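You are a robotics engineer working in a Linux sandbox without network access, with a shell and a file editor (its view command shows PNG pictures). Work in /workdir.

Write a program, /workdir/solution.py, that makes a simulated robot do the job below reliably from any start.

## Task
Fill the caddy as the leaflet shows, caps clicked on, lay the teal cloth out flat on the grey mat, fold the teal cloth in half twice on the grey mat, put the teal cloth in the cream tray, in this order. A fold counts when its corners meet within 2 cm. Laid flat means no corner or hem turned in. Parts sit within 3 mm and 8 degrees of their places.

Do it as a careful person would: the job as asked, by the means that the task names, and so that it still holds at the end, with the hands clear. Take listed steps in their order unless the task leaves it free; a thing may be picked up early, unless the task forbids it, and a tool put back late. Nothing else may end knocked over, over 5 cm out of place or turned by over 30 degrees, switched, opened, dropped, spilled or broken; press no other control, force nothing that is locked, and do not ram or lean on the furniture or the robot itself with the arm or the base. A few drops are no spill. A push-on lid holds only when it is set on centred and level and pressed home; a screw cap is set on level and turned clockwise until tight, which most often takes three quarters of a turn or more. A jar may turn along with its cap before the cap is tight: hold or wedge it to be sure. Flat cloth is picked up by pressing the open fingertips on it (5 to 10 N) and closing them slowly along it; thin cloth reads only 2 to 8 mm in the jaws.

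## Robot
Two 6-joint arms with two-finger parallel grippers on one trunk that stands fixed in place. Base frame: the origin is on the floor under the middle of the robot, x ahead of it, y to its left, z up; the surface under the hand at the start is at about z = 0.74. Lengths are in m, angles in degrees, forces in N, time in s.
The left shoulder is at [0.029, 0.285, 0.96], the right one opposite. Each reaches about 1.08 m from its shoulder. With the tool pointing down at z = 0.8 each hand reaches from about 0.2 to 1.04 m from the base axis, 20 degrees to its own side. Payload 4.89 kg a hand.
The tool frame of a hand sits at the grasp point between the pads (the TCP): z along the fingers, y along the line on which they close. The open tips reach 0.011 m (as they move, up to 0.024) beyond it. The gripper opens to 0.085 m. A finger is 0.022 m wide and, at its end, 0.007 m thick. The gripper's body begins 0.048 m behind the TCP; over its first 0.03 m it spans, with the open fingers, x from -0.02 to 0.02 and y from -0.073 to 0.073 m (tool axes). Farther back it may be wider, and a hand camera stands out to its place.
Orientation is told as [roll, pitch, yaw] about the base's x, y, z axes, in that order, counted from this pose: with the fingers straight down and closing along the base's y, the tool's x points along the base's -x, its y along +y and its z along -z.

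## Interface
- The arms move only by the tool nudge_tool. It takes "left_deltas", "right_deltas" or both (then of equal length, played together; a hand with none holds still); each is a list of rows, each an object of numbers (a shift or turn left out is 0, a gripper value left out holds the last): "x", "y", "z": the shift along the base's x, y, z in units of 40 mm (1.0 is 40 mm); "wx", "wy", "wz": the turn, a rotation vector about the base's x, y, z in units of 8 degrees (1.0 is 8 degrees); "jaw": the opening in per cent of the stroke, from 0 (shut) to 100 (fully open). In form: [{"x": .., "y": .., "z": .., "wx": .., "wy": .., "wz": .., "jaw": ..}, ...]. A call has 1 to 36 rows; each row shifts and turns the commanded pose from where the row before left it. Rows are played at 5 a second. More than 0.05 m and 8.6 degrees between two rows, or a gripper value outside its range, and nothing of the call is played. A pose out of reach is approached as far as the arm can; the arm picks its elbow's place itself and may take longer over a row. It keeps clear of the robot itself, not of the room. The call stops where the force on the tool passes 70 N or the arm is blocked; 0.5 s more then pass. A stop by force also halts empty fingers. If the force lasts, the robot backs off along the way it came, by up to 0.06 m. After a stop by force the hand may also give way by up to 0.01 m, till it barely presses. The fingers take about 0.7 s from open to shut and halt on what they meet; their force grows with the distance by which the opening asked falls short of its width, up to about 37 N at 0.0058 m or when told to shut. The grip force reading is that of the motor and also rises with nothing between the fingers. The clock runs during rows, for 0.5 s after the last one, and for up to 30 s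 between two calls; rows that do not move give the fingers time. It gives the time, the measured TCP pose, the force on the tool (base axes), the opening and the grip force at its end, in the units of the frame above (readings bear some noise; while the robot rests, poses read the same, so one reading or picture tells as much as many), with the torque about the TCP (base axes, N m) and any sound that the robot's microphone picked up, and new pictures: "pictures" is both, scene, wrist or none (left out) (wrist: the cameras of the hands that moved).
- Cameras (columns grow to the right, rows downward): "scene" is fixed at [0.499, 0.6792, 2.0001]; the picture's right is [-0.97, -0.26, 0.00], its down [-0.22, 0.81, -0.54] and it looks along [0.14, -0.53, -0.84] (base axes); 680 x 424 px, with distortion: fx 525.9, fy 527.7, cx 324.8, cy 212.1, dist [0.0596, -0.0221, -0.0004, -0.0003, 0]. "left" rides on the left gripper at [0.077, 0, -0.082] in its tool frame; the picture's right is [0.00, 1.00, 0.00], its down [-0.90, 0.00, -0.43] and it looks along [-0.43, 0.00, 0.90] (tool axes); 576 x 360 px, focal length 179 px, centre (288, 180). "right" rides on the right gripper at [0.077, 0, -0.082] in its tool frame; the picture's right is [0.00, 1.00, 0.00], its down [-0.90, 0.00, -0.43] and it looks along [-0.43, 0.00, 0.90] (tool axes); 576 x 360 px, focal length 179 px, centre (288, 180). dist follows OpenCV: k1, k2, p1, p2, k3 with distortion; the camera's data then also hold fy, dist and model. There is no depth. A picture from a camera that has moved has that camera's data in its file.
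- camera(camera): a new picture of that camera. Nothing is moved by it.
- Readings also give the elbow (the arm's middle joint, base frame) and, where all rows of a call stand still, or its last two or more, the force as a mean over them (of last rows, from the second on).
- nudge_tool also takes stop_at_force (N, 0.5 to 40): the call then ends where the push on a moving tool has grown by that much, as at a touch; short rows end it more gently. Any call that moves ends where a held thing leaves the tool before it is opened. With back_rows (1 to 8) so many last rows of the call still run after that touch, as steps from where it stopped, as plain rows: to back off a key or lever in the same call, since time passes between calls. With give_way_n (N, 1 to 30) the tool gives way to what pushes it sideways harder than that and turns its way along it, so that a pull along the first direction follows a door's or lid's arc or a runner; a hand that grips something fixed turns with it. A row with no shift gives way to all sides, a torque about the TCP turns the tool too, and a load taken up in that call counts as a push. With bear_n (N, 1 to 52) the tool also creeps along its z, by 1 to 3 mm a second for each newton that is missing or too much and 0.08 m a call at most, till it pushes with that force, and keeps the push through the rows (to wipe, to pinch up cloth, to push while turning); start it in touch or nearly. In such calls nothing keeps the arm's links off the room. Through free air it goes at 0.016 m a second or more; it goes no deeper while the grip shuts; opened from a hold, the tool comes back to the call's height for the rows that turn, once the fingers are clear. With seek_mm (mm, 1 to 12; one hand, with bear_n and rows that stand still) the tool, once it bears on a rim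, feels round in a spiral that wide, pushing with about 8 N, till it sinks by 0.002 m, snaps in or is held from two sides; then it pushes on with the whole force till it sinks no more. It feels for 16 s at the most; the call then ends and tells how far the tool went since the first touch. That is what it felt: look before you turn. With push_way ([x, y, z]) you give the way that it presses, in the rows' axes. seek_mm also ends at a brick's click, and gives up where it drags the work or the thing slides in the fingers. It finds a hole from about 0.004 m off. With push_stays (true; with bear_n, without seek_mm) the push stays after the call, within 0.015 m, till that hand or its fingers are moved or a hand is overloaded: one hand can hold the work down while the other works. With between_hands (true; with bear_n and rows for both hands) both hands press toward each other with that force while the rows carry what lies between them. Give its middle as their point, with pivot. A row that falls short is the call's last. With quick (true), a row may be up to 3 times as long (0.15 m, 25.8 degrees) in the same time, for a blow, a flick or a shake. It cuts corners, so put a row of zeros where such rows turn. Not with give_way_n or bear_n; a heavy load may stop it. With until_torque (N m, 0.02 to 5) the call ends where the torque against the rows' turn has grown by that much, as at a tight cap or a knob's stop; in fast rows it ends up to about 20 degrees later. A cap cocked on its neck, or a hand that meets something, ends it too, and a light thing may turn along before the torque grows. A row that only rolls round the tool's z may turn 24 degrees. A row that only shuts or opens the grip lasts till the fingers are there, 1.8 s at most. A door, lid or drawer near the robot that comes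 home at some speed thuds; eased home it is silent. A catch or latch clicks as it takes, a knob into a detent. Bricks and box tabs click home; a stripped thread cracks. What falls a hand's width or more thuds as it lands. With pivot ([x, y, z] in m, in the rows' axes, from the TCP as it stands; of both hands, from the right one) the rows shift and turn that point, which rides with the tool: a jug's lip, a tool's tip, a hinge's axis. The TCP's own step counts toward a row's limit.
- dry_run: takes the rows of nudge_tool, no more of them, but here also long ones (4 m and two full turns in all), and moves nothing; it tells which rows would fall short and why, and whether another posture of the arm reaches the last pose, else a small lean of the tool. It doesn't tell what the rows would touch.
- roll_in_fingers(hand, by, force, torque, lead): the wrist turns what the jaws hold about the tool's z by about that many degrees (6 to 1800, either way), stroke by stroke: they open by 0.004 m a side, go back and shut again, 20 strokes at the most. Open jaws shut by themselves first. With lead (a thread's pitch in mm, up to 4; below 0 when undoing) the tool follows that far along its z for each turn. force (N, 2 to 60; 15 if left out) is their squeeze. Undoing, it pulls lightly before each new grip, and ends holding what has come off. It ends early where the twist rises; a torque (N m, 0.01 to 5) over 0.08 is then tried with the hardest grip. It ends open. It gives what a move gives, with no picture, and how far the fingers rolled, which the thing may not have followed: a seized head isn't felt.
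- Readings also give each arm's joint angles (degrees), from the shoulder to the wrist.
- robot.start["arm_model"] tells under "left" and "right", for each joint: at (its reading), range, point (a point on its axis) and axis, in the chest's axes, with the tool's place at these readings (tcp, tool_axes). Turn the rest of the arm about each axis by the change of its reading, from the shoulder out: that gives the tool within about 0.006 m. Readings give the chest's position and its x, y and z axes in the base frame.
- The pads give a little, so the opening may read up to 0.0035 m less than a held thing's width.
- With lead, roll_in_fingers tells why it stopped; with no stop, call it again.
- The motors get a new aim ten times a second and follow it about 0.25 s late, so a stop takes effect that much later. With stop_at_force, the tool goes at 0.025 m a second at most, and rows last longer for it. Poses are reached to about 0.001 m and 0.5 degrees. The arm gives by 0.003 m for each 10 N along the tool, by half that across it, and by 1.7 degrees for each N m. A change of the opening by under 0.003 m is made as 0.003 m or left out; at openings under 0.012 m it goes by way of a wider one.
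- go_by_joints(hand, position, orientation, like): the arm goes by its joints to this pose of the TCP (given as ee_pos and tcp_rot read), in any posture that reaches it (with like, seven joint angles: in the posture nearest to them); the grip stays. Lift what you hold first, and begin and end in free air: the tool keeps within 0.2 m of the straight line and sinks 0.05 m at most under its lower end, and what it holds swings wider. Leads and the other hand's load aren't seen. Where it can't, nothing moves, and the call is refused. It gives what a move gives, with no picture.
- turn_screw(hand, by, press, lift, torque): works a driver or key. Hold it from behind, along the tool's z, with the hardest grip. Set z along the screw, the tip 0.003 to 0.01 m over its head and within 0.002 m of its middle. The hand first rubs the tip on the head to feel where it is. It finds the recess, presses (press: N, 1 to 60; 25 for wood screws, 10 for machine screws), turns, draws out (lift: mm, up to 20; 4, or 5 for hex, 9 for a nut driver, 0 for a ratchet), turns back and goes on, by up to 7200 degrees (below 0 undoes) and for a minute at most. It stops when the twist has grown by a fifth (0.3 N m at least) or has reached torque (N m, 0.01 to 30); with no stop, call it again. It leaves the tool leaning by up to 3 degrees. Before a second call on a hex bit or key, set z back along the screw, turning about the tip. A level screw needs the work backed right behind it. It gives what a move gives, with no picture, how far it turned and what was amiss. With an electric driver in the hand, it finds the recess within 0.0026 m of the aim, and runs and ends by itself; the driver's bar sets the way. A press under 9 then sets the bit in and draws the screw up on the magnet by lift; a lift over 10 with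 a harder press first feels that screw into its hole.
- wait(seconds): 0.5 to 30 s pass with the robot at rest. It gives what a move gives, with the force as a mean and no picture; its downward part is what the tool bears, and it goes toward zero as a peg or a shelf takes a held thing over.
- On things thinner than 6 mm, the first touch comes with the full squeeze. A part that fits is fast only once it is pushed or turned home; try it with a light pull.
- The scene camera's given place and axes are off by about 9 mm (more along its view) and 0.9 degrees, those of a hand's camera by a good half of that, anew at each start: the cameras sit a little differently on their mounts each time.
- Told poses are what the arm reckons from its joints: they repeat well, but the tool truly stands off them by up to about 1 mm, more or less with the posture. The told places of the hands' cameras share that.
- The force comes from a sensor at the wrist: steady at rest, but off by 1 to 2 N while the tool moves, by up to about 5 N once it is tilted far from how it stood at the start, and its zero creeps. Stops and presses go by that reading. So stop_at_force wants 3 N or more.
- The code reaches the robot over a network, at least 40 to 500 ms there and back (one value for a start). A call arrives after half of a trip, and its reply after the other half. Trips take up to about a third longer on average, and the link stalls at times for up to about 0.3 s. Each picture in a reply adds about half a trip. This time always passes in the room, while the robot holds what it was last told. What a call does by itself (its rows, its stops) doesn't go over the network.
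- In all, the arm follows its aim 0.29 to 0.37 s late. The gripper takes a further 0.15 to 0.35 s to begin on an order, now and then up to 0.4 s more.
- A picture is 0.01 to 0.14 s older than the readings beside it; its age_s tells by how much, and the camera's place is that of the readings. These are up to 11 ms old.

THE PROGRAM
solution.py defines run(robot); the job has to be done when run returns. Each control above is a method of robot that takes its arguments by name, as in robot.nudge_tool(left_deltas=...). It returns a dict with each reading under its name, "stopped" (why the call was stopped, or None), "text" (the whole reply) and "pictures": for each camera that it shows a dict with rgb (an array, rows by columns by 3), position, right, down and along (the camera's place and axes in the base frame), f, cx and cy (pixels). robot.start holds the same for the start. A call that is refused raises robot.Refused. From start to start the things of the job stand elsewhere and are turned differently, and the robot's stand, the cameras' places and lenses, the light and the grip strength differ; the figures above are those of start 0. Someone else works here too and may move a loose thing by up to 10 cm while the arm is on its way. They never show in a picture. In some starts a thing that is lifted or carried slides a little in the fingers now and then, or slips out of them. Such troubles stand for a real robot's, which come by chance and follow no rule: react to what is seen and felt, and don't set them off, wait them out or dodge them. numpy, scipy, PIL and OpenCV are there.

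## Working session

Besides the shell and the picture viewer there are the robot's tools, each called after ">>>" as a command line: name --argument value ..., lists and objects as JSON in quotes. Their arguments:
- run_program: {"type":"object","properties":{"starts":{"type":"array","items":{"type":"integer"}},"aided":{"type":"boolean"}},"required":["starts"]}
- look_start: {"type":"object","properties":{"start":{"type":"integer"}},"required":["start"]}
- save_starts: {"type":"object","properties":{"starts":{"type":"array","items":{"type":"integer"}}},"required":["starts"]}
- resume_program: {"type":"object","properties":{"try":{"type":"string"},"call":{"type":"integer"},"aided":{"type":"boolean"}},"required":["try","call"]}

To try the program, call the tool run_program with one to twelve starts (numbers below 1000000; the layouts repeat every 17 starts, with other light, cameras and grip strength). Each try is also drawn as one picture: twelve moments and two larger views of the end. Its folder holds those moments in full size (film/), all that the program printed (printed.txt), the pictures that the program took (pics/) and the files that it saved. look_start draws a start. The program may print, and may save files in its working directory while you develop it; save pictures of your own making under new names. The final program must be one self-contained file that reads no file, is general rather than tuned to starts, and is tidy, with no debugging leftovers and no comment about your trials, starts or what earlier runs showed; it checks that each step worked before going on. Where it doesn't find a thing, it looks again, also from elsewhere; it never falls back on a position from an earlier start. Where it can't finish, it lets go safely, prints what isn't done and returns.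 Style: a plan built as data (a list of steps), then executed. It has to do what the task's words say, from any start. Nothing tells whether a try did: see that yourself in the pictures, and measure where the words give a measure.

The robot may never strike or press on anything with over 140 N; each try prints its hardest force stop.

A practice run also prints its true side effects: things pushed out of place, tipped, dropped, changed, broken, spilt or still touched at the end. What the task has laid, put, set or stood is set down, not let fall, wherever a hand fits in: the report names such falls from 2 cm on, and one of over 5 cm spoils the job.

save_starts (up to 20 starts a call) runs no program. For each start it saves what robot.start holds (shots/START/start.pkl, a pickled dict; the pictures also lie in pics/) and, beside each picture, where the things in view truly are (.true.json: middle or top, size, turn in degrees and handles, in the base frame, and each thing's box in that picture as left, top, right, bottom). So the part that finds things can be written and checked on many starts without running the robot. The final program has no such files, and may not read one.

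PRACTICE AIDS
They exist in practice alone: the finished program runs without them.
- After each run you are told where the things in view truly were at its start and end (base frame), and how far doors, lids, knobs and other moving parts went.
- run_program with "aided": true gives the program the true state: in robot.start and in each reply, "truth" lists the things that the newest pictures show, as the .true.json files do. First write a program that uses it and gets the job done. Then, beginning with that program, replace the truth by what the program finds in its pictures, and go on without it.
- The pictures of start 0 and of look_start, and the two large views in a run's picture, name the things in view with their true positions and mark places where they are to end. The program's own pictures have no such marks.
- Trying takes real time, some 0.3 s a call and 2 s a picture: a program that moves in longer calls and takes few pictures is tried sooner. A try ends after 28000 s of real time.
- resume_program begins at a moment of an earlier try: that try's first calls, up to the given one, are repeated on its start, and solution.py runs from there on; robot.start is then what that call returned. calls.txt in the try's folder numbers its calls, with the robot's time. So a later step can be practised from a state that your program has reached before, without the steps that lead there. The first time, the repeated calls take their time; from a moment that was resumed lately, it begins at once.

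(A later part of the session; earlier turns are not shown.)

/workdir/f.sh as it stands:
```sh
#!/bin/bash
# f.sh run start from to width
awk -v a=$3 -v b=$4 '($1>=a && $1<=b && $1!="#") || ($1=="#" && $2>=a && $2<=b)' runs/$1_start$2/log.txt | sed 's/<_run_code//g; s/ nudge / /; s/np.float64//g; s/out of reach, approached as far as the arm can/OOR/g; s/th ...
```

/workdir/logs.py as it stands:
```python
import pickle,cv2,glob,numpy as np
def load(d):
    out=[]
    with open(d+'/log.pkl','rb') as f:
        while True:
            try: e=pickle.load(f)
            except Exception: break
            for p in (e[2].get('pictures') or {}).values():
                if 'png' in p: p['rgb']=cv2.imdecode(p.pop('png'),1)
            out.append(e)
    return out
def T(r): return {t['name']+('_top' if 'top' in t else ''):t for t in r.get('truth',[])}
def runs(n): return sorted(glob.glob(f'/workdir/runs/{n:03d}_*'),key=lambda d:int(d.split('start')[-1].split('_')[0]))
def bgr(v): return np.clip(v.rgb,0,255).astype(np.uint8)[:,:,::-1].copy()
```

>>> run_program --starts '[17,18,19,20,21,23,24,26,28,29,32,33]' --aided true

```text
start 17: the program ran to its end; ended at 403 s after 322 calls; force stops 0; side effects: none; picture: runs/042_start17/film.png
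truly, at the start (base frame, m): screen spray bottle middle [0.654, -0.381, 0.782], turned 124.0 degrees; alcohol bottle middle [0.73, -0.501, 0.777], turned -164.0 degrees; lens polish bottle middle [0.801, -0.609, 0.773], turned 133.0 degrees; swab tube middle [0.616, -0.477, 0.767], turned 176.0 degrees; air blower middle [0.594, -0.42, 0.781], turned 178.0 degrees; lens brush middle [0.623, -0.571, 0.775], turned 166.0 degrees; cleaning putty pot middle [0.713, -0.299, 0.761], turned -2.0 degrees; blue bottle cap middle [0.676, -0.571, 0.75], turned -111.0 degrees; red bottle cap middle [0.653, -0.274, 0.75], turned -124.0 degrees; green bottle cap middle [0.721, -0.375, 0.75], turned 146.0 degrees; teal cloth middle [0.644, 0.278, 0.756], its own corners [[0.587, 0.367, 0.769], [0.637, 0.315, 0.741], [0.737, 0.243, 0.741], [0.649, 0.371, 0.741]], 27% lying open; grey mat top [0.783, -0.035, 0.742], turned -90.0 degrees; cream tray top [0.931, 0.306, 0.744], turned -95.0 degrees; cream tray middle [0.931, 0.306, 0.751], turned -95.0 degrees; cleaning caddy middle [0.866, -0.375, 0.75], turned -90.0 degrees
truly, at the end (base frame, m): screen spray bottle middle [0.894, -0.313, 0.786], turned 124.0 degrees; alcohol bottle middle [0.894, -0.374, 0.781], turned -165.0 degrees; lens polish bottle middle [0.894, -0.434, 0.777], turned 135.0 degrees; swab tube middle [0.839, -0.292, 0.772], turned 176.0 degrees; air blower middle [0.837, -0.347, 0.786], turned -161.0 degrees; lens brush middle [0.623, -0.571, 0.775], turned 166.0 degrees; cleaning putty pot middle [0.836, -0.453, 0.766], turned -3.0 degrees; blue bottle cap middle [0.894, -0.313, 0.827], turned -112.0 degrees; red bottle cap middle [0.894, -0.374, 0.817], turned -126.0 degrees; green bottle cap middle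 [0.894, -0.434, 0.809], turned -176.0 degrees; teal cloth middle [0.644, 0.278, 0.756], its own corners [[0.587, 0.367, 0.769], [0.637, 0.315, 0.741], [0.737, 0.243, 0.741], [0.649, 0.371, 0.741]], 27% lying open; grey mat top [0.783, -0.035, 0.742], turned -90.0 degrees; cream tray top [0.931, 0.306, 0.744], turned -95.0 degrees; cream tray middle [0.931, 0.306, 0.751], turned -95.0 degrees
solution.py:655: RuntimeWarning: invalid value encountered in divide
  score = score / weights
the lens brush is not to be seen
real 436

start 18: the program ran to its end; ended at 494 s after 357 calls; force stops 0; side effects: none; picture: runs/042_start18/film.png
truly, at the start (base frame, m): screen spray bottle middle [0.72, -0.309, 0.782], turned -141.0 degrees; alcohol bottle middle [0.753, -0.386, 0.777], turned 63.0 degrees; lens polish bottle middle [0.852, -0.616, 0.773], turned -88.0 degrees; swab tube middle [0.757, -0.55, 0.767], turned -73.0 degrees; air blower middle [0.771, -0.476, 0.781], turned 169.0 degrees; lens brush middle [0.827, -0.537, 0.775], turned 104.0 degrees; cleaning putty pot middle [0.821, -0.338, 0.761], turned -85.0 degrees; blue bottle cap middle [0.785, -0.614, 0.75], turned -25.0 degrees; red bottle cap middle [0.691, -0.569, 0.75], turned -149.0 degrees; green bottle cap middle [0.668, -0.312, 0.75], turned 175.0 degrees; teal cloth middle [0.767, 0.227, 0.765], its own corners [[0.713, 0.31, 0.766], [0.773, 0.249, 0.741], [0.869, 0.161, 0.745], [0.732, 0.288, 0.782]], 20% lying open; grey mat top [0.883, -0.085, 0.742], turned -90.0 degrees; cream tray top [1.049, 0.277, 0.744], turned -101.0 degrees
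truly, at the end (base frame, m): screen spray bottle middle [0.994, -0.365, 0.786], turned -139.0 degrees; alcohol bottle middle [0.994, -0.425, 0.781], turned 86.0 degrees; lens polish bottle middle [0.994, -0.485, 0.777], turned -89.0 degrees; swab tube middle [0.937, -0.344, 0.772], turned -74.0 degrees; air blower middle [0.938, -0.398, 0.786], turned 169.0 degrees; lens brush middle [0.827, -0.537, 0.775], turned 104.0 degrees; cleaning putty pot middle [0.938, -0.504, 0.766], turned -85.0 degrees; blue bottle cap middle [0.994, -0.365, 0.827], turned -23.0 degrees; red bottle cap middle [0.994, -0.425, 0.817], turned -149.0 degrees; green bottle cap middle [0.994, -0.485, 0.809], turned 174.0 degrees; teal cloth middle [0.767, 0.227, 0.765], its own corners [[0.713, 0.31, 0.766], [0.773, 0.249, 0.741], [0.869, 0.161, 0.745], [0.732, 0.288, 0.782]], 20% lying open; grey mat top [0.883, -0.085, 0.742], turned -90.0 degrees; cream tray top [1.049, 0.277, 0.744], turned -101.0 degrees; cleaning caddy middle [0.966, -0.425, 0.75], turned -90.0 degrees; cream tray middle [1.049, 0.277, 0.751], turned -101.0 degrees
the green cap can't be clicked on
the lens brush doesn't stand where it can be taken
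real 449

start 19: the program ran to its end; ended at 541 s after 331 calls; force stops 0; side effects: none; picture: runs/042_start19/film.png
truly, at the start (base frame, m): screen spray bottle middle [0.646, -0.407, 0.782], turned -18.0 degrees; alcohol bottle middle [0.717, -0.392, 0.777], turned 152.0 degrees; lens polish bottle middle [0.716, -0.291, 0.773], turned -61.0 degrees; swab tube middle [0.741, -0.191, 0.767], turned 85.0 degrees; air blower middle [0.65, -0.312, 0.781], turned 30.0 degrees; lens brush middle [0.824, -0.183, 0.775], turned -124.0 degrees; cleaning putty pot middle [0.663, -0.192, 0.761], turned 73.0 degrees; blue bottle cap middle [0.902, -0.496, 0.75], turned -165.0 degrees; red bottle cap middle [0.752, -0.46, 0.75], turned 34.0 degrees; green bottle cap middle [0.803, -0.252, 0.75], turned -170.0 degrees; teal cloth middle [0.736, 0.402, 0.758], its own corners [[0.654, 0.459, 0.766], [0.722, 0.438, 0.741], [0.812, 0.331, 0.742], [0.713, 0.489, 0.744]], 23% lying open; grey mat top [0.833, 0.065, 0.742], turned -90.0 degrees; cream tray top [0.995, 0.4, 0.744], turned -98.0 degrees; cleaning caddy middle [0.916, -0.275, 0.75], turned -90.0 degrees
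truly, at the end (base frame, m): screen spray bottle middle [0.943, -0.216, 0.786], turned -18.0 degrees; alcohol bottle middle [0.942, -0.276, 0.781], turned 153.0 degrees; lens polish bottle middle [0.942, -0.336, 0.777], turned -61.0 degrees; swab tube middle [0.887, -0.194, 0.772], turned 84.0 degrees; air blower middle [0.886, -0.249, 0.786], turned 29.0 degrees; lens brush middle [0.824, -0.183, 0.775], turned -124.0 degrees; cleaning putty pot middle [0.884, -0.355, 0.766], turned 74.0 degrees; blue bottle cap middle [0.943, -0.216, 0.827], turned -166.0 degrees; red bottle cap middle [0.942, -0.276, 0.817], turned 40.0 degrees; green bottle cap middle [0.942, -0.336, 0.809], turned 161.0 degrees; teal cloth middle [0.736, 0.402, 0.758], its own corners [[0.654, 0.459, 0.766], [0.722, 0.438, 0.741], [0.812, 0.331, 0.742], [0.713, 0.489, 0.744]], 23% lying open; grey mat top [0.833, 0.065, 0.742], turned -90.0 degrees; cream tray top [0.995, 0.4, 0.744], turned -98.0 degrees; cleaning caddy middle [0.915, -0.276, 0.75], turned -91.0 degrees; leaflet middle [1.16, -0.184, 0.873], turned -91.0 degrees; cream tray middle [0.995, 0.4, 0.751], turned -98.0 degrees
the green cap can't be clicked on
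solution.py:655: RuntimeWarning: invalid value encountered in divide
  score = score / weights
the lens brush doesn't stand where it can be taken
real 466

start 20: the program ran to its end; ended at 387 s after 305 calls; force stops 0; side effects: none; picture: runs/042_start20/film.png
truly, at the start (base frame, m): screen spray bottle middle [0.772, -0.375, 0.782], turned 143.0 degrees; alcohol bottle middle [0.735, -0.279, 0.777], turned 78.0 degrees; lens polish bottle middle [0.691, -0.362, 0.773], turned 37.0 degrees; swab tube middle [0.892, -0.569, 0.767], turned -48.0 degrees; air blower middle [0.727, -0.447, 0.781], turned -86.0 degrees; lens brush middle [0.683, -0.307, 0.775], turned -26.0 degrees; cleaning putty pot middle [0.629, -0.23, 0.761], turned 98.0 degrees; blue bottle cap middle [0.744, -0.525, 0.75], turned -5.0 degrees; red bottle cap middle [0.817, -0.449, 0.75], turned 125.0 degrees; green bottle cap middle [0.637, -0.335, 0.75], turned -133.0 degrees; teal cloth middle [0.73, 0.28, 0.765], its own corners [[0.668, 0.359, 0.746], [0.735, 0.299, 0.741], [0.822, 0.249, 0.742], [0.703, 0.342, 0.765]], 18% lying open; grey mat top [0.833, -0.035, 0.742], turned -90.0 degrees; cream tray top [1.031, 0.293, 0.744], turned -89.0 degrees; cleaning caddy middle [0.916, -0.375, 0.75], turned -90.0 degrees
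truly, at the end (base frame, m): screen spray bottle middle [0.944, -0.315, 0.786], turned 136.0 degrees; alcohol bottle middle [0.944, -0.374, 0.781], turned 78.0 degrees; lens polish bottle middle [0.944, -0.435, 0.777], turned 82.0 degrees; swab tube middle [0.888, -0.294, 0.772], turned -46.0 degrees; air blower middle [0.887, -0.347, 0.786], turned -85.0 degrees; lens brush middle [0.683, -0.307, 0.775], turned -26.0 degrees; cleaning putty pot middle [0.887, -0.453, 0.766], turned 98.0 degrees; blue bottle cap middle [0.944, -0.315, 0.827], turned 33.0 degrees; red bottle cap middle [0.944, -0.374, 0.817], turned 126.0 degrees; green bottle cap middle [0.944, -0.435, 0.809], turned -134.0 degrees; teal cloth middle [0.73, 0.28, 0.765], its own corners [[0.668, 0.359, 0.746], [0.735, 0.299, 0.741], [0.822, 0.249, 0.742], [0.703, 0.342, 0.765]], 18% lying open; grey mat top [0.833, -0.035, 0.742], turned -90.0 degrees; cream tray top [1.031, 0.293, 0.744], turned -89.0 degrees; cleaning caddy middle [0.916, -0.375, 0.75], turned -90.0 degrees; cream tray middle [1.031, 0.293, 0.751], turned -89.0 degrees; leaflet middle [1.164, -0.127, 0.873], turned -91.0 degrees
solution.py:655: RuntimeWarning: invalid value encountered in divide
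  score = score / weights
the lens brush doesn't stand where it can be taken
real 377

start 21: the program ran to its end; ended at 395 s after 316 calls; force stops 0; side effects: none; picture: runs/042_start21/film.png
truly, at the start (base frame, m): screen spray bottle middle [0.605, -0.544, 0.782], turned -16.0 degrees; alcohol bottle middle [0.644, -0.381, 0.777], turned 86.0 degrees; lens polish bottle middle [0.634, -0.453, 0.773], turned 63.0 degrees; swab tube middle [0.633, -0.329, 0.767], turned 48.0 degrees; air blower middle [0.554, -0.341, 0.781], turned 177.0 degrees; lens brush middle [0.701, -0.356, 0.775], turned -13.0 degrees; cleaning putty pot middle [0.706, -0.259, 0.761], turned 42.0 degrees; blue bottle cap middle [0.798, -0.48, 0.75], turned -111.0 degrees; red bottle cap middle [0.539, -0.264, 0.75], turned -1.0 degrees; green bottle cap middle [0.638, -0.216, 0.75], turned 46.0 degrees; teal cloth middle [0.581, 0.279, 0.766], its own corners [[0.528, 0.359, 0.77], [0.591, 0.319, 0.741], [0.659, 0.253, 0.744], [0.553, 0.342, 0.765]], 18% lying open; grey mat top [0.733, 0.015, 0.742], turned -90.0 degrees; cream tray top [0.863, 0.361, 0.744], turned -89.0 degrees; cream tray middle [0.863, 0.361, 0.751], turned -89.0 degrees; cleaning caddy middle [0.816, -0.325, 0.75], turned -90.0 degrees
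truly, at the end (base frame, m): screen spray bottle middle [0.843, -0.265, 0.786], turned -15.0 degrees; alcohol bottle middle [0.843, -0.325, 0.781], turned 19.0 degrees; lens polish bottle middle [0.843, -0.386, 0.777], turned 35.0 degrees; swab tube middle [0.787, -0.244, 0.772], turned 48.0 degrees; air blower middle [0.787, -0.297, 0.786], turned 177.0 degrees; lens brush middle [0.701, -0.356, 0.775], turned -13.0 degrees; cleaning putty pot middle [0.788, -0.404, 0.766], turned 43.0 degrees; blue bottle cap middle [0.843, -0.265, 0.827], turned -118.0 degrees; red bottle cap middle [0.843, -0.325, 0.817], turned 37.0 degrees; green bottle cap middle [0.843, -0.386, 0.809], turned 46.0 degrees; teal cloth middle [0.581, 0.279, 0.766], its own corners [[0.528, 0.359, 0.77], [0.591, 0.319, 0.741], [0.659, 0.253, 0.744], [0.553, 0.342, 0.765]], 18% lying open; grey mat top [0.733, 0.015, 0.742], turned -90.0 degrees; cream tray top [0.863, 0.361, 0.744], turned -89.0 degrees; cleaning caddy middle [0.816, -0.326, 0.75], turned -90.0 degrees; leaflet middle [1.028, -0.243, 0.873], turned -98.0 degrees; cream tray middle [0.863, 0.361, 0.751], turned -89.0 degrees
the green cap can't be clicked on
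solution.py:655: RuntimeWarning: invalid value encountered in divide
  score = score / weights
the lens brush doesn't stand where it can be taken
real 395

start 23: the program ran to its end; ended at 376 s after 294 calls; force stops 0; side effects: none; picture: runs/042_start23/film.png
truly, at the start (base frame, m): screen spray bottle middle [0.807, -0.356, 0.782], turned 97.0 degrees; alcohol bottle middle [0.812, -0.21, 0.777], turned -8.0 degrees; lens polish bottle middle [0.758, -0.285, 0.773], turned -44.0 degrees; swab tube middle [0.841, -0.509, 0.767], turned -12.0 degrees; air blower middle [0.659, -0.441, 0.781], turned 175.0 degrees; lens brush middle [0.788, -0.559, 0.775], turned -22.0 degrees; cleaning putty pot middle [0.667, -0.505, 0.761], turned 120.0 degrees; blue bottle cap middle [0.654, -0.317, 0.75], turned 66.0 degrees; red bottle cap middle [0.807, -0.459, 0.75], turned 38.0 degrees; green bottle cap middle [0.701, -0.299, 0.75], turned 94.0 degrees; teal cloth middle [0.691, 0.324, 0.757], its own corners [[0.619, 0.401, 0.771], [0.673, 0.343, 0.741], [0.772, 0.308, 0.741], [0.677, 0.413, 0.741]], 27% lying open; grey mat top [0.833, 0.015, 0.742], turned -90.0 degrees; cream tray top [0.978, 0.345, 0.744], turned -100.0 degrees; cleaning caddy middle [0.916, -0.325, 0.75], turned -90.0 degrees
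truly, at the end (base frame, m): screen spray bottle middle [0.944, -0.265, 0.786], turned 98.0 degrees; alcohol bottle middle [0.944, -0.325, 0.781], turned -10.0 degrees; lens polish bottle middle [0.943, -0.385, 0.777], turned -43.0 degrees; swab tube middle [0.887, -0.245, 0.772], turned -13.0 degrees; air blower middle [0.886, -0.298, 0.786], turned 175.0 degrees; lens brush middle [0.788, -0.559, 0.775], turned -22.0 degrees; cleaning putty pot middle [0.887, -0.405, 0.766], turned 158.0 degrees; blue bottle cap middle [0.944, -0.265, 0.827], turned 68.0 degrees; red bottle cap middle [0.944, -0.325, 0.817], turned 52.0 degrees; green bottle cap middle [0.943, -0.385, 0.809], turned 95.0 degrees; teal cloth middle [0.691, 0.324, 0.757], its own corners [[0.619, 0.401, 0.771], [0.673, 0.343, 0.741], [0.772, 0.308, 0.741], [0.677, 0.413, 0.741]], 27% lying open; grey mat top [0.833, 0.015, 0.742], turned -90.0 degrees; cream tray top [0.978, 0.345, 0.744], turned -100.0 degrees; cleaning caddy middle [0.916, -0.325, 0.75], turned -90.0 degrees; cream tray middle [0.978, 0.345, 0.751], turned -100.0 degrees
the lens brush doesn't stand where it can be taken
real 396

start 24: the program ran to its end; ended at 401 s after 294 calls; force stops 0; side effects: none; picture: runs/042_start24/film.png
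truly, at the start (base frame, m): screen spray bottle middle [0.615, -0.355, 0.782], turned -11.0 degrees; alcohol bottle middle [0.666, -0.18, 0.777], turned 173.0 degrees; lens polish bottle middle [0.626, -0.241, 0.773], turned 179.0 degrees; swab tube middle [0.533, -0.264, 0.767], turned -130.0 degrees; air blower middle [0.706, -0.242, 0.781], turned 11.0 degrees; lens brush middle [0.672, -0.407, 0.775], turned -35.0 degrees; cleaning putty pot middle [0.598, -0.175, 0.761], turned -55.0 degrees; blue bottle cap middle [0.645, -0.292, 0.75], turned -116.0 degrees; red bottle cap middle [0.551, -0.386, 0.75], turned -134.0 degrees; green bottle cap middle [0.707, -0.36, 0.75], turned 160.0 degrees; teal cloth middle [0.618, 0.364, 0.759], its own corners [[0.577, 0.454, 0.775], [0.615, 0.402, 0.741], [0.693, 0.324, 0.741], [0.624, 0.435, 0.76]], 24% lying open; grey mat top [0.733, 0.065, 0.742], turned -90.0 degrees; cream tray top [0.875, 0.391, 0.744], turned -86.0 degrees; cleaning caddy middle [0.816, -0.275, 0.75], turned -90.0 degrees; cream tray middle [0.875, 0.391, 0.751], turned -86.0 degrees
truly, at the end (base frame, m): screen spray bottle middle [0.843, -0.214, 0.786], turned -11.0 degrees; alcohol bottle middle [0.844, -0.276, 0.781], turned 173.0 degrees; lens polish bottle middle [0.843, -0.335, 0.777], turned 170.0 degrees; swab tube middle [0.787, -0.194, 0.772], turned -130.0 degrees; air blower middle [0.787, -0.247, 0.786], turned 11.0 degrees; lens brush middle [0.672, -0.407, 0.775], turned -35.0 degrees; cleaning putty pot middle [0.787, -0.354, 0.766], turned -55.0 degrees; blue bottle cap middle [0.843, -0.214, 0.827], turned -115.0 degrees; red bottle cap middle [0.844, -0.276, 0.817], turned -134.0 degrees; green bottle cap middle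 [0.843, -0.335, 0.809], turned 143.0 degrees; teal cloth middle [0.618, 0.364, 0.759], its own corners [[0.577, 0.454, 0.775], [0.615, 0.402, 0.741], [0.693, 0.324, 0.741], [0.624, 0.435, 0.76]], 24% lying open; grey mat top [0.733, 0.065, 0.742], turned -90.0 degrees; cream tray top [0.875, 0.391, 0.744], turned -86.0 degrees; cleaning caddy middle [0.816, -0.275, 0.75], turned -90.0 degrees; cream tray middle [0.875, 0.391, 0.751], turned -86.0 degrees; leaflet middle [1.044, -0.098, 0.873], turned -100.0 degrees
solution.py:655: RuntimeWarning: invalid value encountered in divide
  score = score / weights
the lens brush doesn't stand where it can be taken
real 426

start 26: the program ran to its end; ended at 355 s after 309 calls; force stops 0; side effects: none; picture: runs/042_start26/film.png
truly, at the start (base frame, m): screen spray bottle middle [0.751, -0.272, 0.782], turned -121.0 degrees; alcohol bottle middle [0.712, -0.367, 0.777], turned 155.0 degrees; lens polish bottle middle [0.605, -0.204, 0.773], turned 103.0 degrees; swab tube middle [0.634, -0.461, 0.767], turned 117.0 degrees; air blower middle [0.828, -0.5, 0.781], turned 37.0 degrees; lens brush middle [0.622, -0.34, 0.775], turned 50.0 degrees; cleaning putty pot middle [0.659, -0.265, 0.761], turned -142.0 degrees; blue bottle cap middle [0.733, -0.207, 0.75], turned 71.0 degrees; red bottle cap middle [0.677, -0.196, 0.75], turned -13.0 degrees; green bottle cap middle [0.776, -0.369, 0.75], turned -93.0 degrees; teal cloth middle [0.647, 0.339, 0.765], its own corners [[0.576, 0.415, 0.757], [0.645, 0.382, 0.741], [0.709, 0.347, 0.741], [0.615, 0.407, 0.779]], 17% lying open; grey mat top [0.783, 0.065, 0.742], turned -90.0 degrees; cream tray top [0.999, 0.407, 0.744], turned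 -116.0 degrees
truly, at the end (base frame, m): screen spray bottle middle [0.893, -0.214, 0.786], turned -119.0 degrees; alcohol bottle middle [0.894, -0.275, 0.781], turned 155.0 degrees; lens polish bottle middle [0.894, -0.335, 0.777], turned 104.0 degrees; swab tube middle [0.837, -0.194, 0.772], turned 117.0 degrees; air blower middle [0.837, -0.248, 0.786], turned 38.0 degrees; lens brush middle [0.622, -0.34, 0.775], turned 50.0 degrees; cleaning putty pot middle [0.837, -0.355, 0.766], turned -101.0 degrees; blue bottle cap middle [0.893, -0.214, 0.827], turned 75.0 degrees; red bottle cap middle [0.894, -0.275, 0.817], turned -44.0 degrees; green bottle cap middle [0.894, -0.335, 0.809], turned -93.0 degrees; teal cloth middle [0.647, 0.339, 0.765], its own corners [[0.576, 0.415, 0.757], [0.645, 0.382, 0.741], [0.709, 0.347, 0.741], [0.615, 0.407, 0.779]], 17% lying open; grey mat top [0.783, 0.065, 0.742], turned -90.0 degrees; cream tray top [0.999, 0.407, 0.744], turned -116.0 degrees; cleaning caddy middle [0.866, -0.275, 0.75], turned -90.0 degrees; cream tray middle [0.999, 0.407, 0.751], turned -116.0 degrees; leaflet middle [1.086, -0.177, 0.873], turned -101.0 degrees
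solution.py:655: RuntimeWarning: invalid value encountered in divide
  score = score / weights
the lens brush doesn't stand where it can be taken
real 356

start 28: the program ran to its end; ended at 359 s after 295 calls; force stops 0; side effects: none; picture: runs/042_start28/film.png
truly, at the start (base frame, m): screen spray bottle middle [0.7, -0.586, 0.782], turned -35.0 degrees; alcohol bottle middle [0.651, -0.313, 0.777], turned 171.0 degrees; lens polish bottle middle [0.716, -0.273, 0.773], turned -83.0 degrees; swab tube middle [0.742, -0.363, 0.767], turned -75.0 degrees; air blower middle [0.689, -0.46, 0.781], turned -130.0 degrees; lens brush middle [0.581, -0.341, 0.775], turned -168.0 degrees; cleaning putty pot middle [0.6, -0.249, 0.761], turned -60.0 degrees; blue bottle cap middle [0.681, -0.382, 0.75], turned 131.0 degrees; red bottle cap middle [0.637, -0.562, 0.75], turned -72.0 degrees; green bottle cap middle [0.745, -0.528, 0.75], turned 98.0 degrees; teal cloth middle [0.676, 0.227, 0.757], its own corners [[0.62, 0.321, 0.756], [0.665, 0.268, 0.741], [0.751, 0.184, 0.741], [0.668, 0.302, 0.758]], 26% lying open; grey mat top [0.783, -0.035, 0.742], turned -90.0 degrees; cream tray top [0.943, 0.332, 0.744], turned -80.0 degrees; cleaning caddy middle [0.866, -0.375, 0.75], turned -90.0 degrees
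truly, at the end (base frame, m): screen spray bottle middle [0.893, -0.314, 0.786], turned -38.0 degrees; alcohol bottle middle [0.894, -0.375, 0.781], turned 171.0 degrees; lens polish bottle middle [0.894, -0.436, 0.777], turned -83.0 degrees; swab tube middle [0.837, -0.294, 0.772], turned -75.0 degrees; air blower middle [0.837, -0.349, 0.786], turned -132.0 degrees; lens brush middle [0.581, -0.341, 0.775], turned -168.0 degrees; cleaning putty pot middle [0.837, -0.454, 0.766], turned -53.0 degrees; blue bottle cap middle [0.893, -0.314, 0.827], turned 77.0 degrees; red bottle cap middle [0.894, -0.375, 0.817], turned -73.0 degrees; green bottle cap middle [0.894, -0.436, 0.809], turned 98.0 degrees; teal cloth middle [0.676, 0.227, 0.757], its own corners [[0.62, 0.321, 0.756], [0.665, 0.268, 0.741], [0.751, 0.184, 0.741], [0.668, 0.302, 0.758]], 26% lying open; grey mat top [0.783, -0.035, 0.742], turned -90.0 degrees; cream tray top [0.943, 0.332, 0.744], turned -80.0 degrees; cleaning caddy middle [0.866, -0.375, 0.75], turned -90.0 degrees; cream tray middle [0.943, 0.332, 0.751], turned -80.0 degrees
solution.py:655: RuntimeWarning: invalid value encountered in divide
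  score = score / weights
the lens brush doesn't stand where it can be taken
real 360

start 29: the program ran to its end; ended at 568 s after 362 calls; force stops 0; side effects: none; picture: runs/042_start29/film.png
truly, at the start (base frame, m): screen spray bottle middle [0.728, -0.409, 0.782], turned 172.0 degrees; alcohol bottle middle [0.74, -0.166, 0.777], turned -139.0 degrees; lens polish bottle middle [0.574, -0.242, 0.773], turned -117.0 degrees; swab tube middle [0.606, -0.501, 0.767], turned -85.0 degrees; air blower middle [0.876, -0.453, 0.781], turned -71.0 degrees; lens brush middle [0.579, -0.025, 0.775], turned 119.0 degrees; cleaning putty pot middle [0.631, -0.217, 0.761], turned 17.0 degrees; blue bottle cap middle [0.642, -0.291, 0.75], turned -170.0 degrees; red bottle cap middle [0.665, -0.375, 0.75], turned 179.0 degrees; green bottle cap middle [0.711, -0.305, 0.75], turned 47.0 degrees; teal cloth middle [0.636, 0.337, 0.758], its own corners [[0.553, 0.402, 0.742], [0.619, 0.356, 0.741], [0.725, 0.314, 0.741], [0.572, 0.397, 0.756]], 21% lying open; grey mat top [0.783, 0.065, 0.742], turned -90.0 degrees; cream tray top [0.974, 0.402, 0.744], turned -107.0 degrees; cleaning caddy middle [0.866, -0.275, 0.75], turned -90.0 degrees; cream tray middle [0.974, 0.402, 0.751], turned -107.0 degrees
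truly, at the end (base frame, m): screen spray bottle middle [0.893, -0.215, 0.786], turned 165.0 degrees; alcohol bottle middle [0.893, -0.274, 0.781], turned -138.0 degrees; lens polish bottle middle [0.894, -0.334, 0.777], turned -118.0 degrees; swab tube middle [0.753, -0.29, 0.754], turned 116.0 degrees; air blower middle [0.837, -0.248, 0.786], turned -74.0 degrees; lens brush middle [0.579, -0.025, 0.775], turned 119.0 degrees; cleaning putty pot middle [0.838, -0.354, 0.766], turned 17.0 degrees; blue bottle cap middle [0.893, -0.215, 0.827], turned -134.0 degrees; red bottle cap middle [0.893, -0.274, 0.817], turned 179.0 degrees; green bottle cap middle [0.894, -0.334, 0.809], turned 47.0 degrees; teal cloth middle [0.636, 0.337, 0.758], its own corners [[0.553, 0.402, 0.742], [0.619, 0.356, 0.741], [0.725, 0.314, 0.741], [0.572, 0.397, 0.756]], 21% lying open; grey mat top [0.783, 0.065, 0.742], turned -90.0 degrees; cream tray top [0.974, 0.402, 0.744], turned -107.0 degrees; cleaning caddy middle [0.866, -0.275, 0.75], turned -90.0 degrees; cream tray middle [0.974, 0.402, 0.751], turned -107.0 degrees; leaflet middle [1.077, -0.188, 0.873], turned -101.0 degrees
the swab tube is not to be seen
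the lens brush doesn't stand where it can be taken
real 560

start 32: the program ran to its end; ended at 622 s after 454 calls; force stops 7, the hardest at 71 N; side effects: sc spray cap on the floor; picture: runs/042_start32/film.png
truly, at the start (base frame, m): screen spray bottle middle [0.516, -0.259, 0.782], turned 153.0 degrees; alcohol bottle middle [0.475, -0.084, 0.777], turned 68.0 degrees; lens polish bottle middle [0.594, -0.261, 0.773], turned -44.0 degrees; swab tube middle [0.649, -0.192, 0.767], turned 93.0 degrees; air blower middle [0.717, -0.451, 0.781], turned -179.0 degrees; lens brush middle [0.558, -0.411, 0.775], turned -10.0 degrees; cleaning putty pot middle [0.575, -0.472, 0.761], turned 35.0 degrees; blue bottle cap middle [0.665, -0.3, 0.75], turned 0.0 degrees; red bottle cap middle [0.572, -0.205, 0.75], turned -3.0 degrees; green bottle cap middle [0.584, -0.162, 0.75], turned -105.0 degrees; teal cloth middle [0.571, 0.354, 0.757], its own corners [[0.522, 0.441, 0.771], [0.562, 0.385, 0.741], [0.692, 0.29, 0.747], [0.561, 0.446, 0.745]], 28% lying open; grey mat top [0.683, 0.065, 0.742], turned -90.0 degrees; cream tray top [0.846, 0.427, 0.744], turned -86.0 degrees; cleaning caddy middle [0.766, -0.275, 0.75], turned -90.0 degrees
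truly, at the end (base frame, m): screen spray bottle middle [0.794, -0.216, 0.786], turned 161.0 degrees; alcohol bottle middle [0.541, -0.281, 0.755], turned -17.0 degrees; lens polish bottle middle [0.793, -0.336, 0.777], turned -44.0 degrees; swab tube middle [0.649, -0.192, 0.767], turned 93.0 degrees; air blower middle [0.717, -0.451, 0.781], turned -179.0 degrees; lens brush middle [0.558, -0.411, 0.775], turned -10.0 degrees; cleaning putty pot middle [0.575, -0.472, 0.761], turned 35.0 degrees; blue bottle cap middle [0.413, -0.299, 0.01], turned 123.0 degrees; red bottle cap middle [0.572, -0.205, 0.75], turned -3.0 degrees; green bottle cap middle [0.793, -0.336, 0.809], turned -30.0 degrees; teal cloth middle [0.571, 0.354, 0.757], its own corners [[0.522, 0.441, 0.771], [0.562, 0.385, 0.741], [0.692, 0.29, 0.747], [0.561, 0.446, 0.745]], 28% lying open; grey mat top [0.683, 0.065, 0.742], turned -90.0 degrees; cream tray top [0.846, 0.427, 0.744], turned -86.0 degrees; cleaning caddy middle [0.766, -0.275, 0.75], turned -90.0 degrees; cream tray middle [0.846, 0.427, 0.751], turned -86.0 degrees
the alcohol bottle is not to be seen
the red cap can't be clicked on
CRASH y, z in spots]
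              ~~~~~~~~~~~~~~~^^^^^^^^^^^^^^^^^^^^^^^^^^^^^^^^^^^^^^^^^^^^^^^^^^^^^^^^^^^
  File "solution.py", line 742, in look_from
    self.fly(height, 1, **{hand: pose})
    ~~~~~~~~^^^^^^^^^^^^^^^^^^^^^^^^^^^
  File "solution.py", line 1921, in capped
    if place.rig.reply['time']>seconds: raise TimeUp()
                                        ^^^^^^^^^^^^^^
<run_path>.TimeUp

real 593

start 33: the program ran to its end; ended at 425 s after 303 calls; force stops 0; side effects: none; picture: runs/042_start33/film.png
truly, at the start (base frame, m): screen spray bottle middle [0.4, -0.202, 0.782], turned 111.0 degrees; alcohol bottle middle [0.39, -0.541, 0.777], turned 146.0 degrees; lens polish bottle middle [0.33, -0.411, 0.773], turned -72.0 degrees; swab tube middle [0.537, -0.507, 0.767], turned 158.0 degrees; air blower middle [0.447, -0.273, 0.781], turned 55.0 degrees; lens brush middle [0.607, -0.514, 0.775], turned -146.0 degrees; cleaning putty pot middle [0.455, -0.347, 0.761], turned -37.0 degrees; blue bottle cap middle [0.315, -0.317, 0.75], turned 83.0 degrees; red bottle cap middle [0.287, -0.209, 0.75], turned -22.0 degrees; green bottle cap middle [0.336, -0.254, 0.75], turned -61.0 degrees; teal cloth middle [0.345, 0.334, 0.761], its own corners [[0.3, 0.419, 0.748], [0.362, 0.371, 0.741], [0.435, 0.283, 0.745], [0.291, 0.373, 0.749]], 20% lying open; grey mat top [0.483, 0.015, 0.742], turned -90.0 degrees; cream tray top [0.646, 0.337, 0.744], turned -107.0 degrees; cleaning caddy middle [0.566, -0.325, 0.75], turned -90.0 degrees; cream tray middle [0.646, 0.337, 0.751], turned -107.0 degrees; leaflet middle [0.808, -0.093, 0.873], turned -87.0 degrees
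truly, at the end (base frame, m): screen spray bottle middle [0.594, -0.259, 0.786], turned 106.0 degrees; alcohol bottle middle [0.593, -0.318, 0.781], turned 144.0 degrees; lens polish bottle middle [0.591, -0.378, 0.777], turned -76.0 degrees; swab tube middle [0.539, -0.235, 0.772], turned 162.0 degrees; air blower middle [0.538, -0.289, 0.786], turned 54.0 degrees; lens brush middle [0.607, -0.514, 0.775], turned -146.0 degrees; cleaning putty pot middle [0.535, -0.395, 0.766], turned 4.0 degrees; red bottle cap middle [0.593, -0.318, 0.817], turned -22.0 degrees; green bottle cap middle [0.591, -0.378, 0.809], turned -63.0 degrees; teal cloth middle [0.345, 0.334, 0.761], its own corners [[0.3, 0.419, 0.748], [0.362, 0.371, 0.741], [0.435, 0.283, 0.745], [0.291, 0.373, 0.749]], 20% lying open; grey mat top [0.483, 0.015, 0.742], turned -90.0 degrees; cream tray top [0.646, 0.337, 0.744], turned -107.0 degrees; cleaning caddy middle [0.566, -0.318, 0.75], turned -92.0 degrees; cream tray middle [0.646, 0.337, 0.751], turned -107.0 degrees; leaflet middle [0.808, -0.093, 0.873], turned -87.0 degrees
the lens brush doesn't stand where it can be taken
real 454
```

```bash
cd /workdir && cat > n.sh <<'E'
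#!/bin/bash
# n.sh run start regex [width]
grep -E "^# [0-9]+ ($3)" runs/$1_start$2/log.txt | sed -E 's/np.float64//g; s/array//g; s/ +/ /g; s/\[ /[/g; s/([0-9]\.[0-9]{4})[0-9]+/\1/g; s/^# //' | cut -c1-${4:-170}
E
chmod +x n.sh; ./n.sh 042 23 "(survey|pick) lens brush|FAILED" | tail -12; echo; ./n.sh 042 21 "neck|pick green|held|over|touch|press|sits green|SNAG|FAILED" | sed -n 7,24p; echo; for s in 17 18 19 20 21 23 24 26 28 29 32 33; do echo "$s: $(./n.sh 042 $s "sits" | awk -F'] ' '{split($2,a," "); printf "%s ",a[1]}') SNAG $(./n.sh 042 $s SNAG | wc -l) left $(grep -c 'left the tool' runs/042_start$s/log.txt) thud $(grep -c thud runs/042_start$s/log.txt)"; done
```

```text
23 survey lens brush [0.7875 -0.5485] 0.57 [-0.5 10.5]
218 pick lens brush 0.0 [0.7735 -0.5638 0.74 ] 0.0 [-14.5 -4.8] others []
226 survey lens brush [0.7874 -0.5487] 0.57 [-0.6 10.3]
228 pick lens brush 0.0 [0.7735 -0.5641 0.74 ] 0.0 [-14.5 -5.1] others []
246 survey lens brush [0.7852 -0.549 ] 0.54 [-2.8 10. ]
248 pick lens brush 0.0 [0.7713 -0.5645 0.74 ] 0.0 [-16.7 -5.5] others []
266 survey lens brush [0.7864 -0.5485] 0.55 [-1.6 10.5]
268 pick lens brush 0.0 [0.7724 -0.5641 0.74 ] 0.0 [-15.6 -5.1] others []
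292 survey lens brush [0.7871 -0.5486] 0.57 [-0.9 10.4]
294 pick lens brush 0.0 [0.7732 -0.564 0.74 ] 0.0 [-14.8 -5. ] others []
294 FAILED the lens brush doesn't stand where it can be taken

87 neck [-0.1713 1.1552] 0.84 [-0. 0.8]
89 pick green cap 0.0 [0.6381 -0.2156 0.74 ] 0.95 [0.1 0.4] others [-1, 0.95, 0.94, -1, 0.88, 0.73]
96 held 0.0213 35.6 [0.0002 0.0026 0. ] 0.9603 (([-0.3, 0.8, 17.3]), 0)
99 over [0.0862 0.2547] [-0.0004 0.0028 0. ] 0.9535 (([-0.2, 0.7, 17.7]), 0)
102 touch [0.3283 -0.6025 3.4 ]
108 sits green cap [-3.8299 3.9478] 0.87 ([0.843, -0.386, 0.809], 0, 0.799)
110 neck [-0.2734 -0.3938] 0.45 [0. 1.3]
114 neck [-0.1331 -0.8032] 0.45 [0.2 0.8]
118 neck [-0.0348 -0.3696] 0.45 [0.3 1.4]
122 neck [-0.1248 -0.0117] 0.45 [-0.1 1.4]
126 neck [0.2172 -0.3205] 0.46 [0.5 1.2]
128 FAILED the green cap can't be clicked on
130 neck [-0.534 0.2149] 0.93 [-0.3 -0.1]
139 held 0.0255 36.2 [0.0005 0.0007 0. ] 0.9640 (([0.2, 0.5, 17.7]), 0)
142 over [0.0348 0.1061] [0.0004 0.0018 0. ] 0.9614 (([0.3, 1. , 17.3]), 0)
145 touch [-0.7257 -0.611 4.1 ]
146 press 18 [0.2743 -0.111 2.7 ] 1
154 neck [-0.5441 0.0452] 0.93 [0.7 -0.1]

17: 0.85 0.85 0.88 0.86 0.86 0.9 0.87 0.91 0.78  SNAG 1 left 0 thud 0
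18: 0.87 0.88 0.91 0.92 0.89 0.88 0.9 0.91 0.82  SNAG 0 left 0 thud 0
19: 0.87 0.88 0.9 0.87 0.87 0.9 0.9 0.91 0.8  SNAG 0 left 0 thud 0
20: 0.86 0.87 0.89 0.88 0.88 0.91 0.9 0.9 0.81  SNAG 0 left 0 thud 0
21: 0.87 0.89 0.89 0.87 0.87 0.9 0.89 0.93 0.79  SNAG 1 left 0 thud 0
23: 0.86 0.86 0.91 0.88 0.87 0.9 0.87 0.9 0.79  SNAG 0 left 0 thud 0
24: 0.86 0.86 0.88 0.87 0.87 0.9 0.89 0.91 0.77  SNAG 0 left 0 thud 0
26: 0.86 0.86 0.88 0.87 0.86 0.91 0.87 0.92 0.78  SNAG 0 left 0 thud 0
28: 0.84 0.85 0.89 0.87 0.87 0.9 0.86 0.93 0.78  SNAG 0 left 0 thud 0
29: 0.87 0.86 0.89 0.87 0.88 0.9 0.89 0.92  SNAG 1 left 1 thud 1
32: 0.86 0.9 0.86  SNAG 0 left 1 thud 1
33: 0.85 0.86 0.89 0.88 0.88 0.9 0.89 0.92 0.78  SNAG 4 left 0 thud 0
```

```bash
cd /workdir && cat > t_moves.py <<'E'
import logs,sys,numpy as np
for d in logs.runs(int(sys.argv[1])):
    import pickle
    last={}; out=[]; i=-1; ee=None
    with open(d+'/log.pkl','rb') as f:
        while True:
            try: n,k,r=pickle.load(f)
            except Exception: break
            i+=1
            if 'right_ee_pos' in r: ee=np.array(r['right_ee_pos']); g=r['right_finger_gap']
            for name,t in logs.T(r).items():
                if 'centre' not in t or name=='teal cloth': continue
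                c=np.array(t['centre']); foot=t.get('foot_top_z',[0])[0]
                if name in last:
                    c0,f0=last[name]
                    if np.linalg.norm(c-c0)>.004 and foot<.7415 and f0<.7415 or t.get('tilt',0)>4 and np.linalg.norm(c-c0)>.004: out.append(f"{i}:{name[:12]} d{np.round((c-c0)*1000).astype(int)} tilt{t.get('tilt')} z{foot}")
                last[name]=(c,foot)
    print(d[-7:],' | '.join(out)[:600])
E
python3 t_moves.py 42
```

```text
start17 
start18 184:blue bottle  d[93  3  0] tilt0 z0.74
start19 
start20 
start21 
start23 
start24 
start26 159:cleaning put d[-56 -43   0] tilt0 z0.74 | 160:cleaning put d[-9 -6  0] tilt0 z0.74
start28 
start29 252:swab tube d[ 142  217 -138] tilt90 z0.735 | 253:swab tube d[ 5 -7  0] tilt90 z0.738
start32 56:alcohol bott d[ 131 -202 -147] tilt90 z0.735 | 56:blue bottle  d[-235  -53  -24] tilt80 z0.706 | 57:alcohol bott d[-65   6   0] tilt90 z0.737 | 57:blue bottle  d[ -17   54 -716] tilt180 z0.0 | 151:leaflet d[63 42 12] tilt9 z0.74 | 161:leaflet d[-21   0 -12] tilt0 z0.74 | 234:leaflet d[21 15 12] tilt9 z0.74 | 244:leaflet d[-20   0 -12] tilt0 z0.74 | 284:leaflet d[18 30 11] tilt8 z0.74 | 294:leaflet d[-18   0 -11] tilt0 z0.74 | 310:leaflet d[19  0 12] tilt8 z0.74 | 315:leaflet d[-21   0 -12] tilt0 z0.74 | 317:leaflet d[21 12 12] tilt9 z0.74 | 327:leaflet d[-20   0 -12] tilt0 z0.74 | 393:leafl
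start33 
```

```bash
cd /workdir && ./f.sh 042 29 242 252 210; echo; ./f.sh 042 32 44 56 210; echo; grep -n "passed its limit\|blocked" runs/042_start32/log.txt | head -3 | cut -c1-330; grep -h leaflet -o runs/042_start32/log.txt | head -1; python3 - <<'E'
import json,glob,numpy as np
for s in range(17):
    T={}
    for s2 in (s,s+17,s+34):
      for f in glob.glob(f'shots/{s2}/pics/*.true.json'):
        for t in json.load(open(f))['things']: T[t['name']+('_top' if 'top' in t else '')]=t
    m=np.array(T['grey mat_top']['top'][:2]); t=T.get('leaflet')
    if t: print(s,np.round(np.array(t['centre'][:2])-m,3),t['size'],t['yaw'],t['foot_top_z'])
E
```

```text
242 389.8 fly<capped  R [0.6822, -0.5005, 0.8859] [0.1, 0.2, -0.1] F[0.4, -0.3, 0.0] g0.0441 0.1 
# 243 pick swab tube 0.0 [ 0.6063 -0.4993  0.74  ] 0.73 [0.3 1.7] others [-1]
244 392.4 pick_up<set_in_socket  R [0.6066, -0.4997, 0.8287] [-0.1, -0.2, -0.1] F[-0.2, 0.0, 0.5] g0.0441 0.0 
# 245 hover [ 0.2799 -0.6833  0.    ] 0.9
246 395.8 lower<pick_up  R [0.6067, -0.4996, 0.7922] [-0.1, -0.2, -0.1] F[-0.1, -0.6, 0.7] g0.0441 0.1 
247 397.1 pick_up<set_in_socket  R [0.6065, -0.4994, 0.7911] [-0.1, -0.2, -0.1] F[0.0, -0.7, 0.5] g0.0441 0.1 
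248 398.8 set_gap<pick_up  R [0.6065, -0.4994, 0.7912] [-0.1, -0.2, -0.1] F[0.04, -0.51, 0.81] g0.0281 39.5 
249 400.5 pick_up<set_in_socket  R [0.6057, -0.4992, 0.8114] [-0.1, -0.2, -0.1] F[-0.1, -0.5, -0.5] g0.0281 40.1 
# 250 held 0.0281 40.1 [-0.0002  0.0008 -0.    ] 0.7451352477073669 (array([ 0.8,  0.2, 24.4]), 0)
251 402.6 pick_up<set_in_socket  R [0.6065, -0.4997, 0.9163] [0.1, 0.2, -0.1] F[-0.3, -0.6, -0.4] g0.0281 39.8 
252 405.6 bring_over<set_in_socket  R [0.8361, -0.1929, 0.9149] [-0.1, 0.2, 0.3] F[-0.4, -0.8, 0.1] g0.016 0.1 heard: thud | stopped in row 11 (right hand): the held thing left the tool; 

44 59.3 fly<capped  R [0.8216, -0.2749, 0.8848] [-0.2, 0.3, -0.2] F[0.3, -0.1, 0.9] g0.0853 0.1 
# 45 sits lens polish bottle [ 0.3805 -1.3506] 0.86 ([0.793, -0.336, 0.777], 0, 0.745)
46 62.4 fly<capped  R [0.552, -0.0843, 0.8851] [-0.2, 0.2, -0.2] F[0.9, 0.1, 0.9] g0.0464 0.1 
# 47 pick alcohol bottle 0.0 [ 0.4745 -0.0848  0.74  ] 0.9 [-0.5 -0.8] others [0.93, 0.93, 0.95, 0.95, -1, 0.95, 0.88, 0.89]
48 64.4 pick_up<set_in_socket  R [0.4738, -0.0848, 0.848] [0.3, -0.1, 0.3] F[0.3, 0.1, 0.9] g0.0464 0.1 
# 49 hover [1.1405 0.1721 0.    ] 0.93
50 68.0 lower<pick_up  R [0.475, -0.0847, 0.799] [0.3, -0.1, 0.3] F[-0.2, 0.1, 0.8] g0.0464 0.1 
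51 69.3 pick_up<set_in_socket  R [0.4751, -0.0851, 0.7978] [0.3, -0.1, -0.2] F[0.4, 0.5, 0.4] g0.0464 0.0 
52 70.7 set_gap<pick_up  R [0.4753, -0.085, 0.7981] [-0.2, 0.1, -0.1] F[0.62, 0.32, 1.16] g0.0297 42.8 
53 72.3 pick_up<set_in_socket  R [0.4738, -0.0846, 0.8174] [-0.2, 0.2, -0.2] F[0.5, -0.1, -0.6] g0.0297 42.9 
# 54 held 0.0297 42.9 [-0.0017 -0.0005 -0.    ] 0.929892361164093 (array([-0.3, -0.3, 21.4]), 0)
55 74.0 pick_up<set_in_socket  R [0.4752, -0.0855, 0.9233] [0.1, -0.2, 0.1] F[0.3, -0.4, -0.2] g0.0297 42.1 
56 76.7 bring_over<set_in_socket  R [0.7927, -0.2751, 0.9223] [0.3, 0.1, -0.1] F[-0.2, 0.2, 0.7] g0.0184 0.1 stopped in row 11 (right hand): the held thing left the tool; 

221:151 201.6 nudge fly<capped  R [1.0246, -0.0509, 0.8984] [19.0, -40.2, -7.8] F[-3.1, 0.6, -1.7] g0.0467 0.0 right hand out of reach, approached as far as the arm can: row 8 (row 8: joint 3 at its end (1 is at the shoulder); short by 0.004 m and 1.0 degrees) | stopped in row 9 (right hand): the force on the tool passed its lim
339:234 314.0 nudge fly<capped  R [1.027, -0.0819, 0.901] [11.5, -29.4, -4.3] F[-3.6, 2.3, 0.8] g0.0483 0.0 right hand out of reach, approached as far as the arm can: row 6 (row 6: joint 3 at its end (1 is at the shoulder); short by 0.01 m and 1.0 degrees) | stopped in row 7 (right hand): the force on the tool passed its limit a
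413:284 383.2 nudge fly<capped  R [1.0341, -0.052, 0.9079] [22.1, -41.2, -9.1] F[-1.3, 1.0, -1.4] g0.0508 0.1 right hand out of reach, approached as far as the arm can: row 16 (row 16: joint 3 at its end (1 is at the shoulder); short by 0.03 m and 2.0 degrees) | stopped in row 16 (right hand): the force on the tool passed its li
9 [ 0.303 -0.242] [0.42, 0.193, 0.265] -101.0 [0.74, 1.005]
16 [ 0.325 -0.108] [0.42, 0.193, 0.265] -87.0 [0.74, 1.005]
```

```bash
cd /workdir && python3 - <<'E'
import re,glob,numpy as np
# true in-hand change between 'held' and 'over'
for d in sorted(glob.glob('runs/042_*')):
    last=None; out=[]
    for l in open(d+'/log.txt'):
        if re.match(r'# \d+ (held|over)',l):
            m=re.findall(r'array\(\[([^\]]*)\]\), (\d+)\)',l)
            if not m: continue
            v=np.array([float(x) for x in m[-1][0].split(',')]); tilt=int(m[-1][1])
            if ' held' in l: last=(v,tilt)
            elif last and (np.abs(v-last[0]).max()>1.6 or tilt>2): out.append((l.split()[1],np.round(v-last[0],1).tolist(),last[1],tilt))
    print(d[-7:],out)
E
./n.sh 042 33 "SNAG|seat|touch|press" | tr '\n' '|' | cut -c1-1500; echo; for s in 17 21 29; do ./n.sh 042 $s "SNAG|seat|touch" | grep -A1 SNAG| tr '\n' '|'; echo; done
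```

```text
start17 []
start18 []
start19 []
start20 []
start21 []
start23 []
start24 []
start26 []
start28 []
start29 []
start32 []
start33 []
42 SNAG [0.3101 -0.3987 12.6003]|43 seat [-1.4899 0.4013 0.3003]|64 SNAG [0.4063 -0.8923 12.8991]|65 seat [0.7063 1.2077 0.6991]|86 SNAG [0.0203 -0.6329 13.9005]|87 seat [0.5203 -1.2329 1.2005]|109 touch [-0.0485 -1.0587 4.6 ]|132 touch [0.2876 -0.2982 4.4001]|133 press 18 [0.8876 -0.8982 2.8001] 1|156 touch [0.1877 -1.2874 3.5005]|178 seat [0.0412 -0.362 1. ]|198 seat [0.2744 -0.099 2.0004]|219 SNAG [0.5204 -0.5982 13.3992]|220 seat [0.9204 -0.7982 1.0992]|

41 SNAG [-0.054 -0.705 13.3008]|42 seat [-1.354 0.495 1.4008]|
232 SNAG [-0.3491 -0.4448 13.099 ]|233 seat [-0.9491 -2.5448 1.099 ]|
81 SNAG [-0.0367 -0.3146 21.8995]|82 seat [-0.0367 -0.1146 20.7995]|
```

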